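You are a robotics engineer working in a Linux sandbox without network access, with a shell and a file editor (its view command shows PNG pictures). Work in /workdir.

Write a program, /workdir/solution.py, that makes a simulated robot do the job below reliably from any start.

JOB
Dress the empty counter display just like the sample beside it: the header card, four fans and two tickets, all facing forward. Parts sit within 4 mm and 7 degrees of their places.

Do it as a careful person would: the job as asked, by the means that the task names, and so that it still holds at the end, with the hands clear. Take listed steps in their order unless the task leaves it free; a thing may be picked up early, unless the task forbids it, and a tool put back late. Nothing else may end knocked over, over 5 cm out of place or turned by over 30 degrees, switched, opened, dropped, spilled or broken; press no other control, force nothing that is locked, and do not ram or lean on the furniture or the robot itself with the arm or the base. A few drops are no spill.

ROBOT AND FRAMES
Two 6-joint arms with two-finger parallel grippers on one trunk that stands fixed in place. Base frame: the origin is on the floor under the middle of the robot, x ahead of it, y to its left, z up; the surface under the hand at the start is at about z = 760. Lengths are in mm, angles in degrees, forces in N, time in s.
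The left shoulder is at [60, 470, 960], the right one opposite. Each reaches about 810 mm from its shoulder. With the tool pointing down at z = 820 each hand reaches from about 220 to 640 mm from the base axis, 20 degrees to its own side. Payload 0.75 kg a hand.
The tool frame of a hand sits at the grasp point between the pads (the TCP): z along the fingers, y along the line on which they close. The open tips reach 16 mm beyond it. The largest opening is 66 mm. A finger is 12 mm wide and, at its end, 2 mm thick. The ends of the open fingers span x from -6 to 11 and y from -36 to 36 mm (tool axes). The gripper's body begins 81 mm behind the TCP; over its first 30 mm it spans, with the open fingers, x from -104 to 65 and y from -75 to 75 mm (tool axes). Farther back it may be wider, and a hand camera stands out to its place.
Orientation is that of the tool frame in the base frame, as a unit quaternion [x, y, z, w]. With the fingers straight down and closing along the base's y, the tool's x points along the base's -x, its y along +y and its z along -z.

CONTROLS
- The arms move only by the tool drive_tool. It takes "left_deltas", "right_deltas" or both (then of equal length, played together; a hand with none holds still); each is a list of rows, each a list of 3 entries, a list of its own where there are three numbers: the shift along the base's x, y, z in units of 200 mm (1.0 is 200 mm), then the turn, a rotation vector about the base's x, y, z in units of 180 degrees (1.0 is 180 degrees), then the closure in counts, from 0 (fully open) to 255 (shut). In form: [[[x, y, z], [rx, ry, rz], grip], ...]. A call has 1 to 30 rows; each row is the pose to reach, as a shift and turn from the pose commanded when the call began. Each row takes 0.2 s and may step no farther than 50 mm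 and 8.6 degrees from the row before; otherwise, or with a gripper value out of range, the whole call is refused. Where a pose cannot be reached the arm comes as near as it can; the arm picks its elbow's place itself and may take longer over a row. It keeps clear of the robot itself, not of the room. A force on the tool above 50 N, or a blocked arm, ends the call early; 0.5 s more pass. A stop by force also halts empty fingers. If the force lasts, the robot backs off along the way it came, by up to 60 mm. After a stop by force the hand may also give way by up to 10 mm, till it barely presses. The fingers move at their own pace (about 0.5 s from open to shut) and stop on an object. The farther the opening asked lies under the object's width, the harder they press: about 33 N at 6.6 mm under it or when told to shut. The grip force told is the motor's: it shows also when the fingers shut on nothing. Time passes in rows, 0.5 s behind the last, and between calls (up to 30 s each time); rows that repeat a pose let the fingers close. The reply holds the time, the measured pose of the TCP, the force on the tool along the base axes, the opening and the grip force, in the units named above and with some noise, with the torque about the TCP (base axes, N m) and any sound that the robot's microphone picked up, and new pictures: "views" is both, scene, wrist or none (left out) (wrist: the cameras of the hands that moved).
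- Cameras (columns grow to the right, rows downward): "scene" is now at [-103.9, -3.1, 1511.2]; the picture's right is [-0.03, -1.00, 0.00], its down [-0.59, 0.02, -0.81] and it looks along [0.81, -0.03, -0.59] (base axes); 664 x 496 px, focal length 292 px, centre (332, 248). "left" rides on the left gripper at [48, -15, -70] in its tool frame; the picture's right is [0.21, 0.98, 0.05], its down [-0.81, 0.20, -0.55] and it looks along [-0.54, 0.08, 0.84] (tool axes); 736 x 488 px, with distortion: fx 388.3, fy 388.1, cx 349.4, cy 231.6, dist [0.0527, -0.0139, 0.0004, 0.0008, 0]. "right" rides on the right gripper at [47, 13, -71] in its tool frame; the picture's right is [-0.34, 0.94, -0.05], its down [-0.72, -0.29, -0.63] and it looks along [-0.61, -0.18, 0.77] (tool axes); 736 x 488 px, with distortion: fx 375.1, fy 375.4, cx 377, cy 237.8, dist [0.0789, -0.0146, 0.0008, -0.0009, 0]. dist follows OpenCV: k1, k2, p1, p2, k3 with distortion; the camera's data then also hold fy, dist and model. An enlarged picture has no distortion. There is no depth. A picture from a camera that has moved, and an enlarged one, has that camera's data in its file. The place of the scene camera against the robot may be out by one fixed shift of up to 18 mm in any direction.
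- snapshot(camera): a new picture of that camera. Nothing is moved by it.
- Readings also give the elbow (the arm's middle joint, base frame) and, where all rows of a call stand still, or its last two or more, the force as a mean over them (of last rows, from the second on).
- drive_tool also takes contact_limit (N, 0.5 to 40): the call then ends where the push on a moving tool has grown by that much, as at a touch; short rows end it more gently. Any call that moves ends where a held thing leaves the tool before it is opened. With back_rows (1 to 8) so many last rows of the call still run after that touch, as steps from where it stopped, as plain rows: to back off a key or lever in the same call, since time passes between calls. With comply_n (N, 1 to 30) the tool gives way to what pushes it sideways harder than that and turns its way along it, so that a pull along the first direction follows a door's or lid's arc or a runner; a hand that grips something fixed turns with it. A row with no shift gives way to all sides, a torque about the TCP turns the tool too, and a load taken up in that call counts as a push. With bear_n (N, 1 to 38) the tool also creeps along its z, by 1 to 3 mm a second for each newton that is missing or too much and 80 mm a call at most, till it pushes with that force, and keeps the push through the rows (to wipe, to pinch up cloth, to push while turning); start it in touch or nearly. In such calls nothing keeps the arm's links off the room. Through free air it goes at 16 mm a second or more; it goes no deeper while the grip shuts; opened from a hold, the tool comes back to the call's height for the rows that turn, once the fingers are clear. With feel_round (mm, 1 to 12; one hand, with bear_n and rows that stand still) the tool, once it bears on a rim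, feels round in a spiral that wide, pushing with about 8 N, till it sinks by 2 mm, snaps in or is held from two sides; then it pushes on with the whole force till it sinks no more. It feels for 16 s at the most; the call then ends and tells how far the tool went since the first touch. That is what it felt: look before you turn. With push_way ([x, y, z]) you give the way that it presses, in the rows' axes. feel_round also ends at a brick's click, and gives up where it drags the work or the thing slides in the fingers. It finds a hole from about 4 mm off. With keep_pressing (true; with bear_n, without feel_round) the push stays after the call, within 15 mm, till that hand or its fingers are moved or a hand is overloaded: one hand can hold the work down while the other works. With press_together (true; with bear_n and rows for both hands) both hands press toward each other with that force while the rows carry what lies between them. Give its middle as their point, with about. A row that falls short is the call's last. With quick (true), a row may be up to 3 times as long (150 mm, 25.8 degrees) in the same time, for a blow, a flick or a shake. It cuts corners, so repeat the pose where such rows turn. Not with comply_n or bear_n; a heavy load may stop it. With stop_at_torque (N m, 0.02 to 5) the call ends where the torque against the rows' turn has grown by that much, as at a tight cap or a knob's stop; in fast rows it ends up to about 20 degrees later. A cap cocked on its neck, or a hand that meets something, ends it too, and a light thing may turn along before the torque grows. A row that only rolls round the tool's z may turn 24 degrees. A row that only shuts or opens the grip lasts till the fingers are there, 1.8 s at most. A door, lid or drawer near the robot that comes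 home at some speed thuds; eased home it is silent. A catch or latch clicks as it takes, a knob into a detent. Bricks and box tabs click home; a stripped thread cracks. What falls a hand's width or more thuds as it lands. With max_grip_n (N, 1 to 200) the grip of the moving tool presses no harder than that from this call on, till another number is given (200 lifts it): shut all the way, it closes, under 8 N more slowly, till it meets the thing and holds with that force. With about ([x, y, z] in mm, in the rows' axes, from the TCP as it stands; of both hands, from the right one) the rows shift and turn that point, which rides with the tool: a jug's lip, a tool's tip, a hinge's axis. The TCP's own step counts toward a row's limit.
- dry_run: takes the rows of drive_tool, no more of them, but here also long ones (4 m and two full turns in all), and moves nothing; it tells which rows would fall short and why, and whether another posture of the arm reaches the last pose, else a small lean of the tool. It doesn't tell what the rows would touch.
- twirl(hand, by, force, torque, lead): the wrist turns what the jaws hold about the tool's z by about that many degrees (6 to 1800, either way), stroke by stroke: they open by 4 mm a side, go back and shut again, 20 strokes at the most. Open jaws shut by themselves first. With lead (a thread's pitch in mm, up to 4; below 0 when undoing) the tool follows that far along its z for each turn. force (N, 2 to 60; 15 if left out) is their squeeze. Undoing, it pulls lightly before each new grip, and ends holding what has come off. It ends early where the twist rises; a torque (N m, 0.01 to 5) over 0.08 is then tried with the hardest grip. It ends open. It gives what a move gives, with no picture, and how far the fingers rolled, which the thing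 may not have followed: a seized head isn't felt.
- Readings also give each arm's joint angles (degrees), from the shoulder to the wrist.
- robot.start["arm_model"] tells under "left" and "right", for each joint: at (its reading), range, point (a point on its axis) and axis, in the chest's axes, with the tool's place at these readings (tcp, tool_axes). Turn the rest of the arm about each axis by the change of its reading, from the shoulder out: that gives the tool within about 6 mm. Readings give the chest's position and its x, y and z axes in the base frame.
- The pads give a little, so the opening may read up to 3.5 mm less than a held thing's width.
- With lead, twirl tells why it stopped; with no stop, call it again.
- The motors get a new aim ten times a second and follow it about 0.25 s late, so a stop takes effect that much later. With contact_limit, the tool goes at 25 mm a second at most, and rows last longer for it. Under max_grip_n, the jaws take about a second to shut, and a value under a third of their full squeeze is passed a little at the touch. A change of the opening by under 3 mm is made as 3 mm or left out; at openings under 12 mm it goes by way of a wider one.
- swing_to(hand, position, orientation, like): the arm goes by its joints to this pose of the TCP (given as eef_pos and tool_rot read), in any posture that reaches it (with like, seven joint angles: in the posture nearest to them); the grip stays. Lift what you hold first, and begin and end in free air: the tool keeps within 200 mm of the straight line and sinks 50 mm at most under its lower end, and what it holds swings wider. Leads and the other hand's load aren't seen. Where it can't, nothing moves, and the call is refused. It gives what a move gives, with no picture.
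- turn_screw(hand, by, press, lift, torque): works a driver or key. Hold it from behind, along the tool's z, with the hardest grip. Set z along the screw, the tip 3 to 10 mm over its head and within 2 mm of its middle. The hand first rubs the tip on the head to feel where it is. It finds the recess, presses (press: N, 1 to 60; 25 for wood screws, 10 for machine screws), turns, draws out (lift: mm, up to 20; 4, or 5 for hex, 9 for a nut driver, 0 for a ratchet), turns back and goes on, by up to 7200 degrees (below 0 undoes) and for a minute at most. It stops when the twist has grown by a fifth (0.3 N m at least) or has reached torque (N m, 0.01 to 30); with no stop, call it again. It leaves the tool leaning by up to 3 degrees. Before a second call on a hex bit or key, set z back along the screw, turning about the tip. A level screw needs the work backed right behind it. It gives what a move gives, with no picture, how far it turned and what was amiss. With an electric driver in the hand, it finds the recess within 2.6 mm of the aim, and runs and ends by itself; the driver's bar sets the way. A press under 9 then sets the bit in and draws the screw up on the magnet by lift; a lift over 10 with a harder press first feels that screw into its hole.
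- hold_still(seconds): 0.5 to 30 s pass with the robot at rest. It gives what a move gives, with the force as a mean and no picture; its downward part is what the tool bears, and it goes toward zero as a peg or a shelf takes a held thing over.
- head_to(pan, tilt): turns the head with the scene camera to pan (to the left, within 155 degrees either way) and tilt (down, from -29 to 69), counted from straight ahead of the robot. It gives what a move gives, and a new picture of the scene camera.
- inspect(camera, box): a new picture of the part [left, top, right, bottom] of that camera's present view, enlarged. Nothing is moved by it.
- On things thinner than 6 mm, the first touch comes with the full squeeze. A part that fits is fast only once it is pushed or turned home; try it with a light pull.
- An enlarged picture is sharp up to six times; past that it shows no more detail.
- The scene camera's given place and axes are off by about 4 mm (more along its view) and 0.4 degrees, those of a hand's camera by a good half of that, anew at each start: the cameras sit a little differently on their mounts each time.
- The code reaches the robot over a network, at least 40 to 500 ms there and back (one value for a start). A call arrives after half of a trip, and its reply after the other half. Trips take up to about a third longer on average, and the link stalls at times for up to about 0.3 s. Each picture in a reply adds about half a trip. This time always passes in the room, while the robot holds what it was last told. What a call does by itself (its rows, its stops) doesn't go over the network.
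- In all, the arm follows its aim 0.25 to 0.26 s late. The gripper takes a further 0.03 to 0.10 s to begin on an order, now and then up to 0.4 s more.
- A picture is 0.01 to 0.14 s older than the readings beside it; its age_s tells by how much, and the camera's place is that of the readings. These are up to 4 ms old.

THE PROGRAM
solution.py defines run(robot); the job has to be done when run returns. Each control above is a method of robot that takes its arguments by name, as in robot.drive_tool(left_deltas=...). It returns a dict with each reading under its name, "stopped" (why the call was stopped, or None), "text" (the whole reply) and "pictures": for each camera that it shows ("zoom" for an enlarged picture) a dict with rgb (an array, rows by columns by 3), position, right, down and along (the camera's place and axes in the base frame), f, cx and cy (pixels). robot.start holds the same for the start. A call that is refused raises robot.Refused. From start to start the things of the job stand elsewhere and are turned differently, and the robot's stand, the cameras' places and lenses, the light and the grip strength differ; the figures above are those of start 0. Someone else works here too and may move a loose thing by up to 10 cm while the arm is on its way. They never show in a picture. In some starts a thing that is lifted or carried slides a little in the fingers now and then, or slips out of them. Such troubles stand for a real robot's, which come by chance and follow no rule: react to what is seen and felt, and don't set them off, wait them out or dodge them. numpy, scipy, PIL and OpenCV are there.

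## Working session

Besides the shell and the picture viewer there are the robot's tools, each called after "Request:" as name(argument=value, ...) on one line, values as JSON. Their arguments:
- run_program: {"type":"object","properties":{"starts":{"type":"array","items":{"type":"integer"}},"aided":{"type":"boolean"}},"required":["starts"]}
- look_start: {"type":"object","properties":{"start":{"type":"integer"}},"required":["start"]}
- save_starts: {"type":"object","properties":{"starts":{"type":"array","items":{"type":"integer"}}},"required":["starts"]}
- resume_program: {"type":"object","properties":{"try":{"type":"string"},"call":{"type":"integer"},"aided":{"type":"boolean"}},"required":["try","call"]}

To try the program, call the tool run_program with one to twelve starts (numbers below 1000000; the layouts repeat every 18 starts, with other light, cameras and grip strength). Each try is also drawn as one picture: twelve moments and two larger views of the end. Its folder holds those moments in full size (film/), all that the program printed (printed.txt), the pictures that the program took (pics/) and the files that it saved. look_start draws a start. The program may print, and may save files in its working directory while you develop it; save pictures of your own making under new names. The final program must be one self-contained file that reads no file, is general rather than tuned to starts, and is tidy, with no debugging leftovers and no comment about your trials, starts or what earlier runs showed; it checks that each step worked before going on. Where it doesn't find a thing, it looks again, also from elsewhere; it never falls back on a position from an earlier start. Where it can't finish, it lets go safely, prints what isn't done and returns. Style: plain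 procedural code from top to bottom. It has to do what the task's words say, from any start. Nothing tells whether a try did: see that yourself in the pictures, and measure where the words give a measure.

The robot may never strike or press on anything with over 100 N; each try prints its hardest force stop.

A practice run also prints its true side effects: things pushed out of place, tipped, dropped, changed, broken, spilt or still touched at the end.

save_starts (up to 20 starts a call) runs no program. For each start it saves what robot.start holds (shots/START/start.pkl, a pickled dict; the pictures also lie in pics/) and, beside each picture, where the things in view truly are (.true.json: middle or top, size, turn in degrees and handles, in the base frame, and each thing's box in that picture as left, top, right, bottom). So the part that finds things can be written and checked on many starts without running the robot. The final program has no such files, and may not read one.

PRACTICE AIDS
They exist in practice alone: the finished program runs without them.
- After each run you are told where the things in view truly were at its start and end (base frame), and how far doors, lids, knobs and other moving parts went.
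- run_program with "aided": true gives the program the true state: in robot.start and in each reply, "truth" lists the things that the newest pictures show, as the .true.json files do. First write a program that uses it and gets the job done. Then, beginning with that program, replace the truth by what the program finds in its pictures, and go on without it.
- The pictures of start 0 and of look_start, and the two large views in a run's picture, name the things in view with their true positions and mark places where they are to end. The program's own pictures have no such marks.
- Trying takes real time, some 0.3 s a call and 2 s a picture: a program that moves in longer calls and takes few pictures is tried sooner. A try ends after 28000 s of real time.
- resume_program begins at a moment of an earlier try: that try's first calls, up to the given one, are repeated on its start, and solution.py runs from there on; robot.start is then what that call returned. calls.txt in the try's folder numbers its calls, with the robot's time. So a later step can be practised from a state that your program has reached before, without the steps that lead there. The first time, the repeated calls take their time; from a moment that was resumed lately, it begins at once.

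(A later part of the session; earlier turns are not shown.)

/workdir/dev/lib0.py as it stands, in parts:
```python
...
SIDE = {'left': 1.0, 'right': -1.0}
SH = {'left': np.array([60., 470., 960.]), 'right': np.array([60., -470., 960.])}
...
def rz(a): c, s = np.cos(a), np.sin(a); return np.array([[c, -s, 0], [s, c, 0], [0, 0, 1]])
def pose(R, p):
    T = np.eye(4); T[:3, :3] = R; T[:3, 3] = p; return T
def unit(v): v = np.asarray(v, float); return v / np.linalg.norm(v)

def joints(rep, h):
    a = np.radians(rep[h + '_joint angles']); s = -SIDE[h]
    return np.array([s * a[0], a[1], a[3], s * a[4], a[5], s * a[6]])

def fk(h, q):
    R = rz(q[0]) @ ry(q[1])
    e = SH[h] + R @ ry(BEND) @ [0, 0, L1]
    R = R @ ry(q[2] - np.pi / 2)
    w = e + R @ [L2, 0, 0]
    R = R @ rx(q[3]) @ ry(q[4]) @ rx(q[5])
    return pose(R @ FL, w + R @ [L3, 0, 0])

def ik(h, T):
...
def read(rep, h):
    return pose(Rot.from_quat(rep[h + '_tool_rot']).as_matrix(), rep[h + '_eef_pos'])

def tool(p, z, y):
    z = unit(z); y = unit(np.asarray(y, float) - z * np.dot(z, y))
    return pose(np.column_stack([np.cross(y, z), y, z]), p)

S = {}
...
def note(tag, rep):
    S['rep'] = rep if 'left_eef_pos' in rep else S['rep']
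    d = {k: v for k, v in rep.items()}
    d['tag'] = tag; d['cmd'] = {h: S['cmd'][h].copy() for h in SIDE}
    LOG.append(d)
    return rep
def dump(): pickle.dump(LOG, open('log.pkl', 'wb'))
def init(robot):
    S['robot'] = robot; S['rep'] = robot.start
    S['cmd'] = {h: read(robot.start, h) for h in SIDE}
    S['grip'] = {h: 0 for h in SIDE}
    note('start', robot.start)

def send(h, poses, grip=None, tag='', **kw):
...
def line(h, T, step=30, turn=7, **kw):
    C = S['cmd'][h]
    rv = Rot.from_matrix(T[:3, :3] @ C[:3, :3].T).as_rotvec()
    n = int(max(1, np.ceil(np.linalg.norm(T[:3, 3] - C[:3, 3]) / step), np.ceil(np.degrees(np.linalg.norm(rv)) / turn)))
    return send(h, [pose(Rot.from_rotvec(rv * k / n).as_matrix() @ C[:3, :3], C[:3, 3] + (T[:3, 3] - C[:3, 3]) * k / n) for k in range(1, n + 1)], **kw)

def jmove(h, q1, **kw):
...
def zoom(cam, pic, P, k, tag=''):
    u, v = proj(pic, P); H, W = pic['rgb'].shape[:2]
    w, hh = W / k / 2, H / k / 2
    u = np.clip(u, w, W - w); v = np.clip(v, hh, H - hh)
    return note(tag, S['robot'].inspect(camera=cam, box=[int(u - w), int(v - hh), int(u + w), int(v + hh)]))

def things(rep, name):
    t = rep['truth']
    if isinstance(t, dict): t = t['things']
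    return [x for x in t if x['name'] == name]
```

```bash
cd /workdir/dev && cat > t7.py <<'E'
exec(open('shape.py').read())
L=pickle.load(open('../runs/008_start2/log.pkl','rb'))
for h in ['left']:
    q0=None
    for r in L:
        if r['tag']!='a'+h: continue
        qm=joints(r,h); f=lambda T:np.degrees(min(ik(h,T),key=lambda a:np.abs(a-qm).sum()))
        if q0 is None: q0=f(r['cmd'][h]); print(q0)
        print(r['clock'],round((f(r['cmd'][h])-q0)[0],1),(f(read(r,h))-q0)*[1,1,-1,1,1,1],r[h+'_ft_force'])
E
python3 t7.py
```

```text
[-38.97  23.77  88.81 -42.52  30.57  74.12]
13.7 0.0 [ 0.91 -0.07  0.58  0.13  3.28  0.06] [-8.2, 6.6, 0.6]
14.6 0.0 [ 0.91 -0.07  0.58  0.13  3.28  0.06] [-7.7, 6.8, 0.5]
15.5 0.0 [ 0.91 -0.07  0.58  0.13  3.28  0.06] [-8.0, 6.2, 0.6]
21.1 0.0 [ 0.91 -0.07  0.58  0.13  3.28  0.06] [-6.5, 6.5, 0.9]
26.7 0.0 [ 0.91 -0.08  0.59  0.14  3.29  0.04] [-7.7, 6.7, 0.8]
27.6 0.3 [0.93 0.26 1.04 0.05 3.21 0.39] [-9.2, 6.5, -1.0]
28.4 0.6 [1.17 0.43 1.06 0.03 3.24 0.93] [-7.5, 5.7, 0.4]
29.3 0.9 [1.49 0.85 1.75 0.52 3.89 1.14] [-8.6, 5.9, -0.3]
30.1 1.2 [1.75 0.83 1.6  0.63 3.84 1.55] [-8.1, 5.1, 1.5]
30.9 1.5 [1.89 1.15 2.06 1.43 4.21 1.59] [-8.6, 6.1, -0.1]
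31.8 1.8 [2.29 1.46 2.34 1.42 4.59 1.77] [-8.3, 5.3, -0.5]
32.6 2.1 [2.43 1.58 2.46 2.29 4.75 1.7 ] [-9.4, 6.7, -0.9]
33.5 2.4 [2.77 1.9  2.66 2.34 4.93 2.24] [-8.4, 5.1, 0.7]
34.3 2.1 [2.82 1.86 2.47 1.7  4.98 2.66] [-7.9, 5.7, -0.5]
35.3 1.8 [2.52 1.91 2.64 2.06 5.12 1.34] [-5.8, 4.1, 0.0]
36.3 1.5 [2.32 1.91 2.57 1.32 4.73 1.52] [0.7, 1.0, -0.8]
37.2 1.2 [1.96 1.96 2.72 1.55 4.63 0.93] [2.3, -1.0, 0.1]
38.0 0.9 [1.84 1.88 2.25 0.56 4.27 1.37] [5.6, -4.1, 0.4]
38.9 0.6 [1.4  1.92 1.77 0.33 3.47 0.87] [7.9, -5.1, 0.2]
39.7 0.3 [1.16 1.92 1.34 0.01 3.29 0.95] [9.2, -6.1, -0.7]
40.6 0.0 [ 0.9   1.87  0.8  -0.3   3.05  0.57] [10.3, -6.6, -1.7]
41.4 -0.3 [ 0.5   1.66  0.81 -0.12  2.98 -0.24] [10.5, -7.5, -2.7]
42.3 -0.6 [ 0.26  1.42  0.33 -1.24  2.24 -0.06] [10.0, -6.8, -2.2]
43.1 -0.9 [-0.09  1.2   0.27 -1.02  2.19 -0.59] [6.9, -6.0, -2.5]
44.0 -1.2 [-0.32  0.91  0.23 -0.82  2.19 -1.47] [10.2, -7.1, -1.0]
44.9 -1.5 [-0.73  0.52 -0.11 -1.19  1.59 -1.51] [9.7, -7.7, -2.4]
45.7 -1.8 [-1.1   0.22 -0.7  -1.7   0.92 -1.63] [10.2, -7.5, -1.9]
46.8 -2.1 [-1.48 -0.19 -1.09 -1.75  0.56 -2.28] [7.7, -5.4, -1.9]
47.6 -2.4 [-1.7  -0.43 -1.28 -2.04  0.39 -2.42] [8.6, -6.8, -1.9]
53.2 -2.4 [-1.72 -0.43 -1.22 -1.95  0.51 -2.74] [6.3, -6.0, -2.9]
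58.9 -2.4 [-1.72 -0.43 -1.22 -1.95  0.51 -2.74] [5.3, -4.8, -2.0]
```

```bash
cd /workdir/dev && cat > e5.py <<'E'
def run(robot):
    init(robot); np.set_printoptions(precision=2,suppress=True,linewidth=160)
    P=things(robot.start,'display plinth')[0]
    for h in SIDE:
        C=S['cmd'][h].copy(); C[2,3]=max(C[2,3],1080)
        line(h,C)
        r=jmove(h, np.radians([SIDE[h]*10,-45,110,0,100,0]))
    h='left'
    T=tool([430,50,980],[.5,-.3,-.7],[1,1,0])
    jmove(h,T); send(h,[T],tag='b')
    r=note('b',robot.swing_to(hand=h,position=T[:3,3].tolist(),orientation=Rot.from_matrix(T[:3,:3]).as_quat().tolist())); print(r['text'][-300:])
    send(h,[T],tag='b')
    q=min(ik(h,T),key=lambda a:np.abs(a-joints(S['rep'],h)).sum())
    for j in range(6):
        for d in [3,0,-.2,-.4,-.6,-3,0,.2,.4,.6,0]:
            send(h,[fk(h,q+np.radians(d)*np.eye(6)[j])],tag='b')
    W=pose(rz(np.radians(P['yaw'])),[*P['centre'][:2],P['foot_top_z'][0]])
    T=W@tool([-96,-4,130],[0.2,0.1,-1],[0,1,0]); U=T.copy(); U[2,3]=1050
    send(h,[S['cmd'][h]],grip=255)
    jmove(h,W@tool([-96,-4,280],[0.6,0.4,-1],[0,1,0])); line(h,T)
    for dz in (0,0,50,0,0,36,0):
        T[2,3]-=dz
        C=S['cmd'][h].copy(); C[:3,3]+=T[:3,3]-read(S['rep'],h)[:3,3]; line(h,C)
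    for k in range(7):
        C=S['cmd'][h].copy(); C[0,3]-=8; r=line(h,C,tag='pull'); print(r['left_eef_pos'],np.round(C[:3,3],1),r['left_ft_force'])
    C=S['cmd'][h].copy(); C[2,3]+=80; r=line(h,C)
    dump()
E
cat lib0.py e5.py > ../solution.py
```

```text
(no output)
```

Request:
run_program(starts=[2], aided=true)

```text
start 2: the program ran to its end; ended at 92 s after 92 calls; force stops 0; side effects: none; picture: runs/009_start2/film.png
truly, at the start (base frame, mm): display plinth middle [494.0, -72.0, 787.0], turned -99.0 degrees; header card middle [548.0, -379.0, 892.0], turned -99.0 degrees; display fan middle [314.0, -387.0, 792.0], turned -99.0 degrees; display fan middle [413.0, 266.0, 792.0], turned 73.0 degrees; display fan middle [391.0, 45.0, 792.0], turned -100.0 degrees; display fan middle [357.0, -175.0, 792.0], turned 107.0 degrees; shelf ticket middle [465.0, -415.0, 798.0], turned -99.0 degrees; shelf ticket middle [480.0, -319.0, 798.0], turned -99.0 degrees; card rest middle [509.0, -373.0, 784.0], turned -99.0 degrees
truly, at the end (base frame, mm): display plinth middle [469.0, -65.0, 787.0], turned -89.0 degrees; header card middle [548.0, -379.0, 892.0], turned -99.0 degrees; display fan middle [314.0, -387.0, 792.0], turned -99.0 degrees; display fan middle [413.0, 266.0, 792.0], turned 73.0 degrees; display fan middle [390.0, 46.0, 792.0], turned -101.0 degrees; display fan middle [357.0, -175.0, 792.0], turned 107.0 degrees; shelf ticket middle [465.0, -415.0, 798.0], turned -99.0 degrees; shelf ticket middle [480.0, -319.0, 798.0], turned -99.0 degrees; trim strip middle [752.0, 33.0, 786.0], turned 78.0 degrees; trim strip middle [756.0, 57.0, 784.0], turned 144.0 degrees; trim strip middle [758.0, -9.0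, 781.0], turned 83.0 degrees; trim strip middle [761.0, 39.0, 777.0], turned 141.0 degrees; trim strip middle [762.0, 72.0, 785.0], turned 149.0 degrees; trim strip middle [766.0, -14.0, 777.0], turned 113.0 degrees; trim strip middle [773.0, 7.0, 781.0], turned 172.0 degrees; trim strip middle [770.0, 105.0, 780.0], turned 107.0 degrees
truly, parts that move: carton flap turns from 0 (shut) to 150 (open) degrees: 125 at the start, 125 to 125 on the way, 125 at the end; carton flap turns from 0 (shut) to 150 (open) degrees: 125 at the start, 125 to 125 on the way, 125 at the end; carton flap turns from 0 (shut) to 150 (open) degrees: 125 at the start, 125 to 125 on the way, 125 at the end
[-0.11, -0.22, -0.06]
right_grip_width: 65.9
right_gripper_force: 0.0
right_joint angles: [-12.5, -44.3, 0.0, 109.2, 1.0, 100.1, -2.4]
right_elbow: [-103.2, -434.1, 1216.0]
chest position: [0.1, -0.1, 959.9]
chest axes: [[1.0, 0.0, 0.0], [0.0, 1.0, 0.0], [0.0, 0.0, 1.0]]
head pan, tilt: [-5.1, 44.3]
[500.9, 26.7, 804.8] [508.1  16.  841.1] [18.5, -15.9, 1.4]
[495.4, 28.8, 806.1] [500.1  16.  841.1] [19.8, -13.8, 0.7]
[488.8, 30.0, 807.7] [492.1  16.  841.1] [17.4, -12.9, 1.6]
[483.4, 30.1, 809.0] [484.1  16.  841.1] [18.3, -11.2, 1.9]
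[476.8, 30.4, 810.4] [476.1  16.  841.1] [18.2, -11.1, 2.6]
[470.0, 30.1, 812.1] [468.1  16.  841.1] [17.9, -9.8, 3.5]
[462.8, 30.5, 813.8] [460.1  16.  841.1] [17.7, -9.9, 4.0]
```

```bash
cd /workdir/dev && cat > t7.py <<'E'
exec(open('shape.py').read())
np.set_printoptions(precision=1)
L=pickle.load(open('../runs/009_start2/log.pkl','rb'))
h='left';q0=None;n=0
for r in L:
        if r['tag']!='b': continue
        qm=joints(r,h); f=lambda T:np.degrees(min(ik(h,T),key=lambda a:np.abs(a-qm).sum()))
        if q0 is None: q0=f(r['cmd'][h]); print(q0)
        n+=1
        if n<4: print(np.degrees(qm)-q0,read(r,h)[:3,3]-r['cmd'][h][:3,3]); A=[]; continue
        A.append(np.degrees(qm)-q0)
A=np.array(A).reshape(6,11,6)
for j in range(6): print(j,A[j,:,j],'others range',np.ptp(A[j],axis=0))
print(A[0].T)
E
python3 t7.py
```

```text
[-53.7  18.9  88.8  24.1  37.3 -26.5]
[ 0.8 -0.6  0.8 -3.  -0.3  3. ] [-1.1  4.8 -1.8]
[ 0.3  0.2  0.8 -0.8 -0.1  0.7] [-1.4  3.7 -7.6]
[ 0.3  0.2  0.7 -0.7 -0.1  0.6] [-1.2  3.7 -7.7]
0 [ 2.5  0.1 -0.1 -0.4 -0.5 -3.  -0.3  0.1  0.3  0.3  0.2] others range [5.5 0.3 0.6 0.9 0.7 1. ]
1 [ 3.3  3.2  2.9  2.5  2.1 -0.6 -0.1  0.2  0.7  0.9  0.9] others range [0.3 3.9 0.6 0.5 0.5 1. ]
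2 [ 2.5  0.8  0.5  0.2 -0.  -2.3 -0.3 -0.2  0.3  0.4  0.3] others range [0.1 0.  4.8 0.5 0.2 0.4]
3 [ 2.3 -0.1  0.1 -0.6 -0.7 -2.6 -0.4 -0.1 -0.1 -0.1  0.1] others range [0.  0.  0.  4.9 0.2 0.7]
4 [ 2.5  0.7  0.4  0.4 -0.1 -2.4 -0.3  0.3  0.3  0.3  0.4] others range [0.1 0.  0.1 0.6 4.9 0.6]
5 [ 2.6  0.4  0.2 -0.8 -0.9 -2.2  0.3  0.5  0.2  0.5 -0.3] others range [0.2 0.  0.1 1.  0.3 4.8]
[[ 2.5  0.1 -0.1 -0.4 -0.5 -3.  -0.3  0.1  0.3  0.3  0.2]
 [ 0.2  0.3  0.4  0.5  0.5  0.5  0.5  0.5  0.5  0.5  0.5]
 [ 0.7  0.7  0.4  0.4  0.3  0.3  0.1  0.1  0.1  0.1  0.1]
 [ 0.3  0.   0.   0.1 -0.2  0.1 -0.4 -0.6 -0.5  0.1 -0.2]
 [-0.1  0.   0.1  0.1  0.3  0.2  0.6  0.5  0.3  0.5  0.4]
 [-0.6 -0.1 -0.1 -0.5  0.1 -0.3  0.2  0.4  0.4 -0.3 -0.1]]
```

```bash
cd /workdir/dev
cat > e6.py <<'E'
def run(robot):
    init(robot)
    for h in SIDE:
        C=S['cmd'][h].copy(); C[2,3]=max(C[2,3],1080)
        while not ik(h,C): C[:3,3]+=5*unit(SH[h]-C[:3,3])*[1,1,0]
        line(h,C)
        r=jmove(h, np.radians([SIDE[h]*40,-45,110,0,100,0]))
    r=note('head',robot.head_to(pan=5,tilt=48))
    pic=r['pictures']['scene']
    for y in (-280,120,520): zoom('scene',pic,[500,y,810],2.8,'tile')
    dump()
E
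cat lib0.py e6.py > ../solution.py
```

```text
(no output)
```

Request:
run_program(starts=[0,1,2,3,4,5,6,7,8], aided=true)

```text
start 0: the program ran to its end; ended at 17 s after 8 calls; force stops 0; side effects: none; picture: runs/010_start0/film.png
truly, at the start (base frame, mm): display plinth middle [644.0, 132.0, 778.0], turned -88.0 degrees; header card middle [630.0, -177.0, 877.0], turned -91.0 degrees; display fan middle [530.0, 187.0, 783.0], turned -97.0 degrees; display fan middle [412.0, -165.0, 783.0], turned -107.0 degrees; display fan middle [608.0, 431.0, 783.0], turned -73.0 degrees; display fan middle [436.0, 25.0, 783.0], turned -98.0 degrees; shelf ticket middle [557.0, -222.0, 788.0], turned -91.0 degrees; shelf ticket middle [558.0, -130.0, 788.0], turned -91.0 degrees; card rest middle [593.0, -177.0, 775.0], turned -91.0 degrees
truly, at the end (base frame, mm): display plinth middle [644.0, 132.0, 778.0], turned -88.0 degrees; header card middle [630.0, -177.0, 877.0], turned -91.0 degrees; display fan middle [530.0, 187.0, 783.0], turned -97.0 degrees; display fan middle [412.0, -165.0, 783.0], turned -107.0 degrees; display fan middle [608.0, 431.0, 783.0], turned -73.0 degrees; display fan middle [436.0, 25.0, 783.0], turned -98.0 degrees; shelf ticket middle [557.0, -222.0, 788.0], turned -91.0 degrees; shelf ticket middle [558.0, -130.0, 788.0], turned -91.0 degrees

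start 1: the program ran to its end; ended at 13 s after 8 calls; force stops 0; side effects: none; picture: runs/010_start1/film.png
truly, at the start (base frame, mm): display plinth middle [469.0, 183.0, 772.0], turned -67.0 degrees; header card middle [582.0, -82.0, 879.0], turned -86.0 degrees; display fan middle [430.0, -140.0, 777.0], turned -85.0 degrees; display fan middle [331.0, 47.0, 777.0], turned -68.0 degrees; display fan middle [279.0, 482.0, 777.0], turned -66.0 degrees; display fan middle [307.0, 268.0, 777.0], turned -87.0 degrees; shelf ticket middle [507.0, -136.0, 783.0], turned -86.0 degrees; shelf ticket middle [501.0, -37.0, 783.0], turned -86.0 degrees; card rest middle [542.0, -84.0, 769.0], turned -86.0 degrees; trim strip middle [658.0, 236.0, 767.0], turned 125.0 degrees; trim strip middle [662.0, 307.0, 766.0], turned 135.0 degrees; trim strip middle [653.0, 373.0, 767.0], turned 90.0 degrees; trim strip middle [626.0, 429.0, 770.0], turned 133.0 degrees; trim strip middle [682.0, 186.0, 769.0], turned 120.0 degrees; trim strip middle [687.0, 276.0, 763.0], turned 132.0 degrees; trim strip middle [682.0, 357.0, 770.0], turned 96.0 degrees
truly, at the end (base frame, mm): display plinth middle [469.0, 183.0, 772.0], turned -67.0 degrees; header card middle [582.0, -82.0, 879.0], turned -86.0 degrees; display fan middle [430.0, -140.0, 777.0], turned -85.0 degrees; display fan middle [331.0, 47.0, 777.0], turned -68.0 degrees; display fan middle [279.0, 482.0, 777.0], turned -66.0 degrees; display fan middle [307.0, 268.0, 777.0], turned -87.0 degrees; shelf ticket middle [507.0, -136.0, 783.0], turned -86.0 degrees; shelf ticket middle [501.0, -37.0, 783.0], turned -86.0 degrees; carton flap middle [320.0, 701.0, 971.0], turned to 125.0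 degrees (shut 0.0, open 150.0); carton flap middle [314.0, 856.0, 971.0], turned to 125.0 degrees (shut 0.0, open 150.0); fan carton middle [347.0, 745.0, 847.0], turned 147.0 degrees
truly, parts that move: carton flap turns from 0 (shut) to 150 (open) degrees: 125 at the start, 125 to 125 on the way, 125 at the end; carton flap turns from 0 (shut) to 150 (open) degrees: 125 at the start, 125 to 125 on the way, 125 at the end; carton flap turns from 0 (shut) to 150 (open) degrees: 125 at the start, 125 to 125 on the way, 125 at the end

start 2: the program ran to its end; ended at 12 s after 8 calls; force stops 0; side effects: none; picture: runs/010_start2/film.png
truly, at the start (base frame, mm): display plinth middle [494.0, -72.0, 787.0], turned -99.0 degrees; header card middle [548.0, -379.0, 892.0], turned -99.0 degrees; display fan middle [314.0, -387.0, 792.0], turned -99.0 degrees; display fan middle [413.0, 266.0, 792.0], turned 73.0 degrees; display fan middle [391.0, 45.0, 792.0], turned -100.0 degrees; display fan middle [357.0, -175.0, 792.0], turned 107.0 degrees; shelf ticket middle [465.0, -415.0, 798.0], turned -99.0 degrees; shelf ticket middle [480.0, -319.0, 798.0], turned -99.0 degrees; card rest middle [509.0, -373.0, 784.0], turned -99.0 degrees
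truly, at the end (base frame, mm): display plinth middle [494.0, -72.0, 787.0], turned -99.0 degrees; header card middle [548.0, -379.0, 892.0], turned -99.0 degrees; display fan middle [314.0, -387.0, 792.0], turned -99.0 degrees; display fan middle [413.0, 266.0, 792.0], turned 73.0 degrees; display fan middle [391.0, 45.0, 792.0], turned -100.0 degrees; display fan middle [357.0, -175.0, 792.0], turned 107.0 degrees; shelf ticket middle [465.0, -415.0, 798.0], turned -99.0 degrees; shelf ticket middle [480.0, -319.0, 798.0], turned -99.0 degrees; carton flap middle [552.0, 619.0, 987.0], turned to 125.0 degrees (shut 0.0, open 150.0); carton flap middle [557.0, 719.0, 987.0], turned to 125.0 degrees (shut 0.0, open 150.0); carton flap middle [572.0, 455.0, 987.0], turned to 125.0 degrees (shut 0.0, open 150.0)
truly, parts that move: carton flap turns from 0 (shut) to 150 (open) degrees: 125 at the start, 125 to 125 on the way, 125 at the end; carton flap turns from 0 (shut) to 150 (open) degrees: 125 at the start, 125 to 125 on the way, 125 at the end; carton flap turns from 0 (shut) to 150 (open) degrees: 125 at the start, 125 to 125 on the way, 125 at the end

start 3: the program ran to its end; ended at 13 s after 8 calls; force stops 0; side effects: none; picture: runs/010_start3/film.png
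truly, at the start (base frame, mm): display plinth middle [477.0, -28.0, 782.0], turned -103.0 degrees; header card middle [549.0, -349.0, 896.0], turned -86.0 degrees; display fan middle [329.0, -142.0, 787.0], turned -98.0 degrees; display fan middle [372.0, 77.0, 787.0], turned 103.0 degrees; display fan middle [363.0, 316.0, 787.0], turned -66.0 degrees; display fan middle [364.0, -352.0, 787.0], turned 111.0 degrees; shelf ticket middle [469.0, -407.0, 794.0], turned -86.0 degrees; shelf ticket middle [462.0, -301.0, 794.0], turned -86.0 degrees; card rest middle [506.0, -351.0, 779.0], turned -86.0 degrees; trim strip middle [683.0, -158.0, 775.0], turned -139.0 degrees; trim strip middle [677.0, -94.0, 778.0], turned 108.0 degrees; trim strip middle [717.0, -131.0, 773.0], turned 81.0 degrees; trim strip middle [729.0, -156.0, 773.0], turned 135.0 degrees; trim strip middle [716.0, -114.0, 774.0], turned 117.0 degrees; trim strip middle [732.0, -77.0, 775.0], turned 133.0 degrees
truly, at the end (base frame, mm): display plinth middle [477.0, -28.0, 782.0], turned -103.0 degrees; header card middle [549.0, -349.0, 896.0], turned -86.0 degrees; display fan middle [329.0, -142.0, 787.0], turned -98.0 degrees; display fan middle [372.0, 77.0, 787.0], turned 103.0 degrees; display fan middle [363.0, 316.0, 787.0], turned -66.0 degrees; display fan middle [364.0, -352.0, 787.0], turned 111.0 degrees; shelf ticket middle [469.0, -407.0, 794.0], turned -86.0 degrees; shelf ticket middle [462.0, -301.0, 794.0], turned -86.0 degrees; carton flap middle [398.0, 520.0, 980.0], turned to 125.0 degrees (shut 0.0, open 150.0); carton flap middle [455.0, 646.0, 980.0], turned to 125.0 degrees (shut 0.0, open 150.0); carton flap middle [450.0, 746.0, 980.0], turned to 125.0 degrees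 (shut 0.0, open 150.0); fan carton middle [441.0, 548.0, 856.0], turned 123.0 degrees
truly, parts that move: carton flap turns from 0 (shut) to 150 (open) degrees: 125 at the start, 125 to 125 on the way, 125 at the end; carton flap turns from 0 (shut) to 150 (open) degrees: 125 at the start, 125 to 125 on the way, 125 at the end; carton flap turns from 0 (shut) to 150 (open) degrees: 125 at the start, 125 to 125 on the way, 125 at the end; carton flap turns from 0 (shut) to 150 (open) degrees: 125 at the start, 125 to 125 on the way, 125 at the end

start 4: the program ran to its end; ended at 15 s after 8 calls; force stops 0; side effects: none; picture: runs/010_start4/film.png
truly, at the start (base frame, mm): display plinth middle [544.0, -19.0, 778.0], turned -85.0 degrees; header card middle [628.0, -272.0, 880.0], turned -67.0 degrees; display fan middle [340.0, 333.0, 783.0], turned 72.0 degrees; display fan middle [432.0, -67.0, 783.0], turned -84.0 degrees; display fan middle [417.0, 128.0, 783.0], turned -94.0 degrees; display fan middle [427.0, -282.0, 783.0], turned 128.0 degrees; shelf ticket middle [577.0, -345.0, 788.0], turned -67.0 degrees; shelf ticket middle [541.0, -257.0, 788.0], turned -67.0 degrees; carton flap middle [401.0, 530.0, 978.0], turned to 125.0 degrees (shut 0.0, open 150.0)
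truly, at the end (base frame, mm): display plinth middle [544.0, -19.0, 778.0], turned -85.0 degrees; header card middle [628.0, -272.0, 880.0], turned -67.0 degrees; display fan middle [340.0, 333.0, 783.0], turned 72.0 degrees; display fan middle [432.0, -67.0, 783.0], turned -84.0 degrees; display fan middle [417.0, 128.0, 783.0], turned -94.0 degrees; display fan middle [427.0, -282.0, 783.0], turned 128.0 degrees; shelf ticket middle [577.0, -345.0, 788.0], turned -67.0 degrees; shelf ticket middle [541.0, -257.0, 788.0], turned -67.0 degrees; carton flap middle [401.0, 530.0, 978.0], turned to 125.0 degrees (shut 0.0, open 150.0); carton flap middle [427.0, 675.0, 978.0], turned to 125.0 degrees (shut 0.0, open 150.0); carton flap middle [411.0, 773.0, 978.0], turned to 125.0 degrees (shut 0.0, open 150.0); fan carton middle [446.0, 555.0, 854.0], turned 119.0 degrees; fan carton middle [473.0, 699.0, 854.0], turned 118.0 degrees
truly, parts that move: carton flap turns from 0 (shut) to 150 (open) degrees: 125 at the start, 125 to 125 on the way, 125 at the end; carton flap turns from 0 (shut) to 150 (open) degrees: 125 at the start, 125 to 125 on the way, 125 at the end; carton flap turns from 0 (shut) to 150 (open) degrees: 125 at the start, 125 to 125 on the way, 125 at the end; carton flap turns from 0 (shut) to 150 (open) degrees: 125 at the start, 125 to 125 on the way, 125 at the end

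start 5: the program ran to its end; ended at 16 s after 8 calls; force stops 0; side effects: none; picture: runs/010_start5/film.png
truly, at the start (base frame, mm): display plinth middle [587.0, 196.0, 784.0], turned -72.0 degrees; header card middle [629.0, -92.0, 886.0], turned -80.0 degrees; display fan middle [437.0, 12.0, 789.0], turned -87.0 degrees; display fan middle [464.0, 253.0, 789.0], turned -83.0 degrees; display fan middle [453.0, -187.0, 789.0], turned -84.0 degrees; display fan middle [440.0, 462.0, 789.0], turned -81.0 degrees; shelf ticket middle [564.0, -152.0, 795.0], turned -80.0 degrees; shelf ticket middle [547.0, -59.0, 795.0], turned -80.0 degrees; card rest middle [591.0, -99.0, 781.0], turned -80.0 degrees
truly, at the end (base frame, mm): display plinth middle [587.0, 196.0, 784.0], turned -72.0 degrees; header card middle [629.0, -92.0, 886.0], turned -80.0 degrees; display fan middle [437.0, 12.0, 789.0], turned -87.0 degrees; display fan middle [464.0, 253.0, 789.0], turned -83.0 degrees; display fan middle [453.0, -187.0, 789.0], turned -84.0 degrees; display fan middle [440.0, 462.0, 789.0], turned -81.0 degrees; shelf ticket middle [564.0, -152.0, 795.0], turned -80.0 degrees; shelf ticket middle [547.0, -59.0, 795.0], turned -80.0 degrees; carton flap middle [451.0, 738.0, 984.0], turned to 125.0 degrees (shut 0.0, open 150.0); carton flap middle [508.0, 809.0, 984.0], turned to 125.0 degrees (shut 0.0, open 150.0)
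truly, parts that move: carton flap turns from 0 (shut) to 150 (open) degrees: 125 at the start, 125 to 125 on the way, 125 at the end; carton flap turns from 0 (shut) to 150 (open) degrees: 125 at the start, 125 to 125 on the way, 125 at the end; carton flap turns from 0 (shut) to 150 (open) degrees: 125 at the start, 125 to 125 on the way, 125 at the end

start 6: the program ran to its end; ended at 15 s after 8 calls; force stops 0; side effects: none; picture: runs/010_start6/film.png
truly, at the start (base frame, mm): display plinth middle [516.0, 167.0, 789.0], turned -77.0 degrees; header card middle [571.0, -183.0, 900.0], turned -77.0 degrees; display fan middle [350.0, 256.0, 794.0], turned 103.0 degrees; display fan middle [367.0, -183.0, 794.0], turned -88.0 degrees; display fan middle [350.0, 26.0, 794.0], turned 87.0 degrees; display fan middle [301.0, 472.0, 794.0], turned -79.0 degrees; shelf ticket middle [504.0, -251.0, 801.0], turned -77.0 degrees; shelf ticket middle [481.0, -151.0, 801.0], turned -77.0 degrees; card rest middle [531.0, -192.0, 786.0], turned -77.0 degrees; trim strip middle [679.0, 370.0, 787.0], turned 126.0 degrees; carton flap middle [436.0, 711.0, 988.0], turned to 125.0 degrees (shut 0.0, open 150.0); trim strip middle [698.0, 308.0, 784.0], turned 82.0 degrees; trim strip middle [689.0, 397.0, 785.0], turned 121.0 degrees; trim strip middle [688.0, 414.0, 784.0], turned 58.0 degrees; trim strip middle [698.0, 238.0, 783.0], turned 127.0 degrees; trim strip middle [676.0, 457.0, 781.0], turned 159.0 degrees
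truly, at the end (base frame, mm): display plinth middle [516.0, 167.0, 789.0], turned -77.0 degrees; header card middle [571.0, -183.0, 900.0], turned -77.0 degrees; display fan middle [350.0, 256.0, 794.0], turned 103.0 degrees; display fan middle [367.0, -183.0, 794.0], turned -88.0 degrees; display fan middle [350.0, 26.0, 794.0], turned 87.0 degrees; display fan middle [301.0, 472.0, 794.0], turned -79.0 degrees; shelf ticket middle [504.0, -251.0, 801.0], turned -77.0 degrees; shelf ticket middle [481.0, -151.0, 801.0], turned -77.0 degrees; carton flap middle [436.0, 711.0, 988.0], turned to 125.0 degrees (shut 0.0, open 150.0); carton flap middle [429.0, 830.0, 988.0], turned to 125.0 degrees (shut 0.0, open 150.0)
truly, parts that move: carton flap turns from 0 (shut) to 150 (open) degrees: 125 at the start, 125 to 125 on the way, 125 at the end; carton flap turns from 0 (shut) to 150 (open) degrees: 125 at the start, 125 to 125 on the way, 125 at the end; carton flap turns from 0 (shut) to 150 (open) degrees: 125 at the start, 125 to 125 on the way, 125 at the end

start 7: the program ran to its end; ended at 14 s after 8 calls; force stops 0; side effects: none; picture: runs/010_start7/film.png
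truly, at the start (base frame, mm): display plinth middle [607.0, 150.0, 777.0], turned -100.0 degrees; header card middle [549.0, -160.0, 881.0], turned -98.0 degrees; display fan middle [419.0, 227.0, 781.0], turned -91.0 degrees; display fan middle [516.0, 480.0, 781.0], turned -67.0 degrees; display fan middle [508.0, 288.0, 781.0], turned -99.0 degrees; display fan middle [370.0, -57.0, 781.0], turned -117.0 degrees; shelf ticket middle [467.0, -198.0, 787.0], turned -98.0 degrees; shelf ticket middle [480.0, -102.0, 787.0], turned -98.0 degrees; card rest middle [510.0, -155.0, 774.0], turned -98.0 degrees
truly, at the end (base frame, mm): display plinth middle [607.0, 150.0, 777.0], turned -100.0 degrees; header card middle [549.0, -160.0, 881.0], turned -98.0 degrees; display fan middle [419.0, 227.0, 781.0], turned -91.0 degrees; display fan middle [516.0, 480.0, 781.0], turned -67.0 degrees; display fan middle [508.0, 288.0, 781.0], turned -99.0 degrees; display fan middle [370.0, -57.0, 781.0], turned -117.0 degrees; shelf ticket middle [467.0, -198.0, 787.0], turned -98.0 degrees; shelf ticket middle [480.0, -102.0, 787.0], turned -98.0 degrees

start 8: the program ran to its end; ended at 14 s after 8 calls; force stops 0; side effects: none; picture: runs/010_start8/film.png
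truly, at the start (base frame, mm): display plinth middle [560.0, 140.0, 778.0], turned -93.0 degrees; header card middle [671.0, -199.0, 892.0], turned -89.0 degrees; display fan middle [429.0, 421.0, 783.0], turned -107.0 degrees; display fan middle [426.0, 208.0, 783.0], turned -93.0 degrees; display fan middle [476.0, -229.0, 783.0], turned -82.0 degrees; display fan middle [435.0, -12.0, 783.0], turned -93.0 degrees; shelf ticket middle [588.0, -254.0, 789.0], turned -89.0 degrees; shelf ticket middle [586.0, -147.0, 789.0], turned -89.0 degrees; card rest middle [627.0, -200.0, 774.0], turned -89.0 degrees
truly, at the end (base frame, mm): display plinth middle [560.0, 140.0, 778.0], turned -93.0 degrees; header card middle [671.0, -199.0, 892.0], turned -89.0 degrees; display fan middle [429.0, 421.0, 783.0], turned -107.0 degrees; display fan middle [426.0, 208.0, 783.0], turned -93.0 degrees; display fan middle [476.0, -229.0, 783.0], turned -82.0 degrees; display fan middle [435.0, -12.0, 783.0], turned -93.0 degrees; shelf ticket middle [588.0, -254.0, 789.0], turned -89.0 degrees; shelf ticket middle [586.0, -147.0, 789.0], turned -89.0 degrees; carton flap middle [459.0, 783.0, 975.0], turned to 125.0 degrees (shut 0.0, open 150.0); carton flap middle [537.0, 695.0, 975.0], turned to 125.0 degrees (shut 0.0, open 150.0); carton flap middle [440.0, 881.0, 975.0], turned to 125.0 degrees (shut 0.0, open 150.0)
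truly, parts that move: carton flap turns from 0 (shut) to 150 (open) degrees: 125 at the start, 125 to 125 on the way, 125 at the end; carton flap turns from 0 (shut) to 150 (open) degrees: 125 at the start, 125 to 125 on the way, 125 at the end; carton flap turns from 0 (shut) to 150 (open) degrees: 125 at the start, 125 to 125 on the way, 125 at the end
```

Request:
run_program(starts=[9,10,11,12,13,14,15,16,17], aided=true)

```text
start 9: the program ran to its end; ended at 17 s after 8 calls; force stops 0; side effects: none; picture: runs/011_start9/film.png
truly, at the start (base frame, mm): display plinth middle [612.0, -38.0, 790.0], turned -90.0 degrees; header card middle [667.0, -331.0, 905.0], turned -90.0 degrees; display fan middle [468.0, 79.0, 796.0], turned 84.0 degrees; display fan middle [488.0, -147.0, 796.0], turned -86.0 degrees; display fan middle [498.0, 283.0, 796.0], turned -94.0 degrees; display fan middle [501.0, -367.0, 796.0], turned 104.0 degrees; shelf ticket middle [584.0, -384.0, 802.0], turned -90.0 degrees; shelf ticket middle [584.0, -278.0, 802.0], turned -90.0 degrees; card rest middle [624.0, -331.0, 787.0], turned -90.0 degrees
truly, at the end (base frame, mm): display plinth middle [612.0, -38.0, 790.0], turned -90.0 degrees; header card middle [667.0, -331.0, 905.0], turned -90.0 degrees; display fan middle [468.0, 79.0, 796.0], turned 84.0 degrees; display fan middle [488.0, -147.0, 796.0], turned -86.0 degrees; display fan middle [498.0, 283.0, 796.0], turned -94.0 degrees; display fan middle [501.0, -367.0, 796.0], turned 104.0 degrees; shelf ticket middle [584.0, -384.0, 802.0], turned -90.0 degrees; shelf ticket middle [584.0, -278.0, 802.0], turned -90.0 degrees

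start 10: the program ran to its end; ended at 14 s after 8 calls; force stops 0; side effects: none; picture: runs/011_start10/film.png
truly, at the start (base frame, mm): display plinth middle [514.0, 161.0, 778.0], turned -88.0 degrees; header card middle [556.0, -133.0, 886.0], turned -80.0 degrees; display fan middle [400.0, 88.0, 783.0], turned -99.0 degrees; display fan middle [310.0, 285.0, 783.0], turned -86.0 degrees; display fan middle [340.0, -107.0, 783.0], turned 95.0 degrees; display fan middle [324.0, 511.0, 783.0], turned 122.0 degrees; shelf ticket middle [486.0, -196.0, 789.0], turned -80.0 degrees; shelf ticket middle [469.0, -97.0, 789.0], turned -80.0 degrees; card rest middle [516.0, -140.0, 775.0], turned -80.0 degrees; trim strip middle [722.0, 129.0, 772.0], turned 119.0 degrees; trim strip middle [708.0, 323.0, 776.0], turned 87.0 degrees; trim strip middle [721.0, 282.0, 772.0], turned 92.0 degrees; trim strip middle [735.0, 165.0, 773.0], turned 136.0 degrees; trim strip middle [708.0, 347.0, 774.0], turned 152.0 degrees; trim strip middle [730.0, 277.0, 767.0], turned 122.0 degrees; trim strip middle [717.0, 331.0, 767.0], turned 149.0 degrees
truly, at the end (base frame, mm): display plinth middle [514.0, 161.0, 778.0], turned -88.0 degrees; header card middle [556.0, -133.0, 886.0], turned -80.0 degrees; display fan middle [400.0, 88.0, 783.0], turned -99.0 degrees; display fan middle [310.0, 285.0, 783.0], turned -86.0 degrees; display fan middle [340.0, -107.0, 783.0], turned 95.0 degrees; display fan middle [324.0, 511.0, 783.0], turned 122.0 degrees; shelf ticket middle [486.0, -196.0, 789.0], turned -80.0 degrees; shelf ticket middle [469.0, -97.0, 789.0], turned -80.0 degrees; carton flap middle [368.0, 747.0, 976.0], turned to 125.0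 degrees (shut 0.0, open 150.0); carton flap middle [421.0, 871.0, 976.0], turned to 125.0 degrees (shut 0.0, open 150.0); fan carton middle [416.0, 767.0, 852.0], turned 113.0 degrees
truly, parts that move: carton flap turns from 0 (shut) to 150 (open) degrees: 125 at the start, 125 to 125 on the way, 125 at the end; carton flap turns from 0 (shut) to 150 (open) degrees: 125 at the start, 125 to 125 on the way, 125 at the end

start 11: the program ran to its end; ended at 15 s after 8 calls; force stops 0; side effects: none; picture: runs/011_start11/film.png
truly, at the start (base frame, mm): display plinth middle [518.0, -5.0, 772.0], turned -92.0 degrees; header card middle [546.0, -289.0, 874.0], turned -100.0 degrees; display fan middle [381.0, -279.0, 777.0], turned -113.0 degrees; display fan middle [413.0, 137.0, 777.0], turned -113.0 degrees; display fan middle [399.0, 369.0, 777.0], turned -75.0 degrees; display fan middle [360.0, -55.0, 777.0], turned -96.0 degrees; shelf ticket middle [477.0, -322.0, 783.0], turned -102.0 degrees; shelf ticket middle [497.0, -230.0, 783.0], turned -102.0 degrees; card rest middle [522.0, -284.0, 769.0], turned -102.0 degrees
truly, at the end (base frame, mm): display plinth middle [518.0, -5.0, 772.0], turned -92.0 degrees; header card middle [546.0, -289.0, 874.0], turned -100.0 degrees; display fan middle [381.0, -279.0, 777.0], turned -113.0 degrees; display fan middle [413.0, 137.0, 777.0], turned -113.0 degrees; display fan middle [399.0, 369.0, 777.0], turned -75.0 degrees; display fan middle [360.0, -55.0, 777.0], turned -96.0 degrees; shelf ticket middle [477.0, -322.0, 783.0], turned -102.0 degrees; shelf ticket middle [497.0, -230.0, 783.0], turned -102.0 degrees; carton flap middle [572.0, 567.0, 972.0], turned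 to 125.0 degrees (shut 0.0, open 150.0); carton flap middle [556.0, 693.0, 972.0], turned to 125.0 degrees (shut 0.0, open 150.0)
truly, parts that move: carton flap turns from 0 (shut) to 150 (open) degrees: 125 at the start, 125 to 125 on the way, 125 at the end; carton flap turns from 0 (shut) to 150 (open) degrees: 125 at the start, 125 to 125 on the way, 125 at the end

start 12: the program ran to its end; ended at 13 s after 8 calls; force stops 0; side effects: none; picture: runs/011_start12/film.png
truly, at the start (base frame, mm): display plinth middle [524.0, -4.0, 786.0], turned -104.0 degrees; header card middle [520.0, -302.0, 891.0], turned -88.0 degrees; display fan middle [310.0, -281.0, 791.0], turned 70.0 degrees; display fan middle [390.0, 138.0, 791.0], turned 81.0 degrees; display fan middle [367.0, -94.0, 791.0], turned -113.0 degrees; display fan middle [448.0, 364.0, 791.0], turned -125.0 degrees; shelf ticket middle [445.0, -353.0, 797.0], turned -88.0 degrees; shelf ticket middle [442.0, -256.0, 797.0], turned -88.0 degrees; card rest middle [481.0, -303.0, 783.0], turned -88.0 degrees
truly, at the end (base frame, mm): display plinth middle [524.0, -4.0, 786.0], turned -104.0 degrees; header card middle [520.0, -302.0, 891.0], turned -88.0 degrees; display fan middle [310.0, -281.0, 791.0], turned 70.0 degrees; display fan middle [390.0, 138.0, 791.0], turned 81.0 degrees; display fan middle [367.0, -94.0, 791.0], turned -113.0 degrees; display fan middle [448.0, 364.0, 791.0], turned -125.0 degrees; shelf ticket middle [445.0, -353.0, 797.0], turned -88.0 degrees; shelf ticket middle [442.0, -256.0, 797.0], turned -88.0 degrees; carton flap middle [497.0, 581.0, 986.0], turned to 125.0 degrees (shut 0.0, open 150.0)
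truly, parts that move: carton flap turns from 0 (shut) to 150 (open) degrees: 125 at the start, 125 to 125 on the way, 125 at the end

start 13: the program ran to its end; ended at 14 s after 8 calls; force stops 0; side effects: none; picture: runs/011_start13/film.png
truly, at the start (base frame, mm): display plinth middle [563.0, -16.0, 779.0], turned -94.0 degrees; header card middle [569.0, -307.0, 887.0], turned -85.0 degrees; display fan middle [427.0, 123.0, 784.0], turned -69.0 degrees; display fan middle [433.0, 343.0, 784.0], turned 106.0 degrees; display fan middle [351.0, -305.0, 784.0], turned 93.0 degrees; display fan middle [393.0, -92.0, 784.0], turned -92.0 degrees; shelf ticket middle [495.0, -365.0, 790.0], turned -85.0 degrees; shelf ticket middle [485.0, -265.0, 790.0], turned -85.0 degrees; card rest middle [528.0, -311.0, 776.0], turned -85.0 degrees
truly, at the end (base frame, mm): display plinth middle [563.0, -16.0, 779.0], turned -94.0 degrees; header card middle [569.0, -307.0, 887.0], turned -85.0 degrees; display fan middle [427.0, 123.0, 784.0], turned -69.0 degrees; display fan middle [433.0, 343.0, 784.0], turned 106.0 degrees; display fan middle [351.0, -305.0, 784.0], turned 93.0 degrees; display fan middle [393.0, -92.0, 784.0], turned -92.0 degrees; shelf ticket middle [495.0, -365.0, 790.0], turned -85.0 degrees; shelf ticket middle [485.0, -265.0, 790.0], turned -85.0 degrees; carton flap middle [573.0, 666.0, 978.0], turned to 125.0 degrees (shut 0.0, open 150.0)
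truly, parts that move: carton flap turns from 0 (shut) to 150 (open) degrees: 125 at the start, 125 to 125 on the way, 125 at the end

start 14: the program ran to its end; ended at 13 s after 8 calls; force stops 0; side effects: none; picture: runs/011_start14/film.png
truly, at the start (base frame, mm): display plinth middle [631.0, 103.0, 780.0], turned -115.0 degrees; header card middle [643.0, -271.0, 883.0], turned -88.0 degrees; display fan middle [474.0, -11.0, 785.0], turned -95.0 degrees; display fan middle [478.0, 204.0, 785.0], turned 70.0 degrees; display fan middle [598.0, 426.0, 785.0], turned -91.0 degrees; display fan middle [447.0, -265.0, 785.0], turned 93.0 degrees; shelf ticket middle [570.0, -322.0, 791.0], turned -88.0 degrees; shelf ticket middle [566.0, -226.0, 791.0], turned -88.0 degrees
truly, at the end (base frame, mm): display plinth middle [631.0, 103.0, 780.0], turned -115.0 degrees; header card middle [643.0, -271.0, 883.0], turned -88.0 degrees; display fan middle [474.0, -11.0, 785.0], turned -95.0 degrees; display fan middle [478.0, 204.0, 785.0], turned 70.0 degrees; display fan middle [598.0, 426.0, 785.0], turned -91.0 degrees; display fan middle [447.0, -265.0, 785.0], turned 93.0 degrees; shelf ticket middle [570.0, -322.0, 791.0], turned -88.0 degrees; shelf ticket middle [566.0, -226.0, 791.0], turned -88.0 degrees

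start 15: the program ran to its end; ended at 18 s after 8 calls; force stops 0; side effects: none; picture: runs/011_start15/film.png
truly, at the start (base frame, mm): display plinth middle [535.0, 99.0, 778.0], turned -94.0 degrees; header card middle [550.0, -239.0, 891.0], turned -89.0 degrees; display fan middle [344.0, -264.0, 783.0], turned -103.0 degrees; display fan middle [375.0, 431.0, 783.0], turned -93.0 degrees; display fan middle [374.0, 218.0, 783.0], turned -82.0 degrees; display fan middle [354.0, 7.0, 783.0], turned -92.0 degrees; shelf ticket middle [469.0, -293.0, 789.0], turned -89.0 degrees; shelf ticket middle [467.0, -188.0, 789.0], turned -89.0 degrees; card rest middle [508.0, -240.0, 775.0], turned -89.0 degrees; trim strip middle [720.0, 140.0, 772.0], turned 118.0 degrees; trim strip middle [736.0, 103.0, 768.0], turned 115.0 degrees; trim strip middle [758.0, 182.0, 775.0], turned 78.0 degrees; trim strip middle [763.0, 141.0, 771.0], turned 84.0 degrees; trim strip middle [761.0, 206.0, 773.0], turned 144.0 degrees; trim strip middle [740.0, -2.0, 770.0], turned 111.0 degrees; trim strip middle [765.0, 188.0, 766.0], turned 141.0 degrees
truly, at the end (base frame, mm): display plinth middle [535.0, 99.0, 778.0], turned -94.0 degrees; header card middle [550.0, -239.0, 891.0], turned -89.0 degrees; display fan middle [344.0, -264.0, 783.0], turned -103.0 degrees; display fan middle [375.0, 431.0, 783.0], turned -93.0 degrees; display fan middle [374.0, 218.0, 783.0], turned -82.0 degrees; display fan middle [354.0, 7.0, 783.0], turned -92.0 degrees; shelf ticket middle [469.0, -293.0, 789.0], turned -89.0 degrees; shelf ticket middle [467.0, -188.0, 789.0], turned -89.0 degrees; carton flap middle [550.0, 660.0, 976.0], turned to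 125.0 degrees (shut 0.0, open 150.0)
truly, parts that move: carton flap turns from 0 (shut) to 150 (open) degrees: 125 at the start, 125 to 125 on the way, 125 at the end

start 16: the program ran to its end; ended at 15 s after 8 calls; force stops 0; side effects: none; picture: runs/011_start16/film.png
truly, at the start (base frame, mm): display plinth middle [510.0, 15.0, 773.0], turned -72.0 degrees; header card middle [553.0, -274.0, 876.0], turned -80.0 degrees; display fan middle [273.0, 272.0, 777.0], turned 97.0 degrees; display fan middle [385.0, -189.0, 777.0], turned 97.0 degrees; display fan middle [390.0, -385.0, 777.0], turned -91.0 degrees; display fan middle [320.0, 88.0, 777.0], turned -62.0 degrees; shelf ticket middle [487.0, -334.0, 783.0], turned -80.0 degrees; shelf ticket middle [470.0, -240.0, 783.0], turned -80.0 degrees; card rest middle [514.0, -281.0, 770.0], turned -80.0 degrees; carton flap middle [458.0, 476.0, 973.0], turned to 125.0 degrees (shut 0.0, open 150.0)
truly, at the end (base frame, mm): display plinth middle [510.0, 15.0, 773.0], turned -72.0 degrees; header card middle [553.0, -274.0, 876.0], turned -80.0 degrees; display fan middle [273.0, 272.0, 777.0], turned 97.0 degrees; display fan middle [385.0, -189.0, 777.0], turned 97.0 degrees; display fan middle [390.0, -385.0, 777.0], turned -91.0 degrees; display fan middle [320.0, 88.0, 777.0], turned -62.0 degrees; shelf ticket middle [487.0, -334.0, 783.0], turned -80.0 degrees; shelf ticket middle [470.0, -240.0, 783.0], turned -80.0 degrees; carton flap middle [361.0, 625.0, 973.0], turned to 125.0 degrees (shut 0.0, open 150.0); carton flap middle [341.0, 723.0, 973.0], turned to 125.0 degrees (shut 0.0, open 150.0); carton flap middle [458.0, 476.0, 973.0], turned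 to 125.0 degrees (shut 0.0, open 150.0); fan carton middle [406.0, 651.0, 849.0], turned 120.0 degrees; fan carton middle [383.0, 754.0, 849.0], turned 126.0 degrees; fan carton middle [478.0, 524.0, 849.0], turned 157.0 degrees
truly, parts that move: carton flap turns from 0 (shut) to 150 (open) degrees: 125 at the start, 125 to 125 on the way, 125 at the end; carton flap turns from 0 (shut) to 150 (open) degrees: 125 at the start, 125 to 125 on the way, 125 at the end; carton flap turns from 0 (shut) to 150 (open) degrees: 125 at the start, 125 to 125 on the way, 125 at the end; carton flap turns from 0 (shut) to 150 (open) degrees: 125 at the start, 125 to 125 on the way, 125 at the end

start 17: the program ran to its end; ended at 14 s after 8 calls; force stops 0; side effects: none; picture: runs/011_start17/film.png
truly, at the start (base frame, mm): display plinth middle [532.0, 227.0, 773.0], turned -89.0 degrees; header card middle [545.0, -142.0, 882.0], turned -94.0 degrees; display fan middle [367.0, 134.0, 778.0], turned -106.0 degrees; display fan middle [398.0, 363.0, 778.0], turned 93.0 degrees; display fan middle [364.0, -126.0, 778.0], turned -84.0 degrees; display fan middle [412.0, 568.0, 778.0], turned 105.0 degrees; shelf ticket middle [462.0, -188.0, 784.0], turned -94.0 degrees; shelf ticket middle [468.0, -87.0, 784.0], turned -94.0 degrees; card rest middle [504.0, -140.0, 770.0], turned -94.0 degrees
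truly, at the end (base frame, mm): display plinth middle [532.0, 227.0, 773.0], turned -89.0 degrees; header card middle [545.0, -142.0, 882.0], turned -94.0 degrees; display fan middle [367.0, 134.0, 778.0], turned -106.0 degrees; display fan middle [398.0, 363.0, 778.0], turned 93.0 degrees; display fan middle [364.0, -126.0, 778.0], turned -84.0 degrees; display fan middle [412.0, 568.0, 778.0], turned 105.0 degrees; shelf ticket middle [462.0, -188.0, 784.0], turned -94.0 degrees; shelf ticket middle [468.0, -87.0, 784.0], turned -94.0 degrees
```

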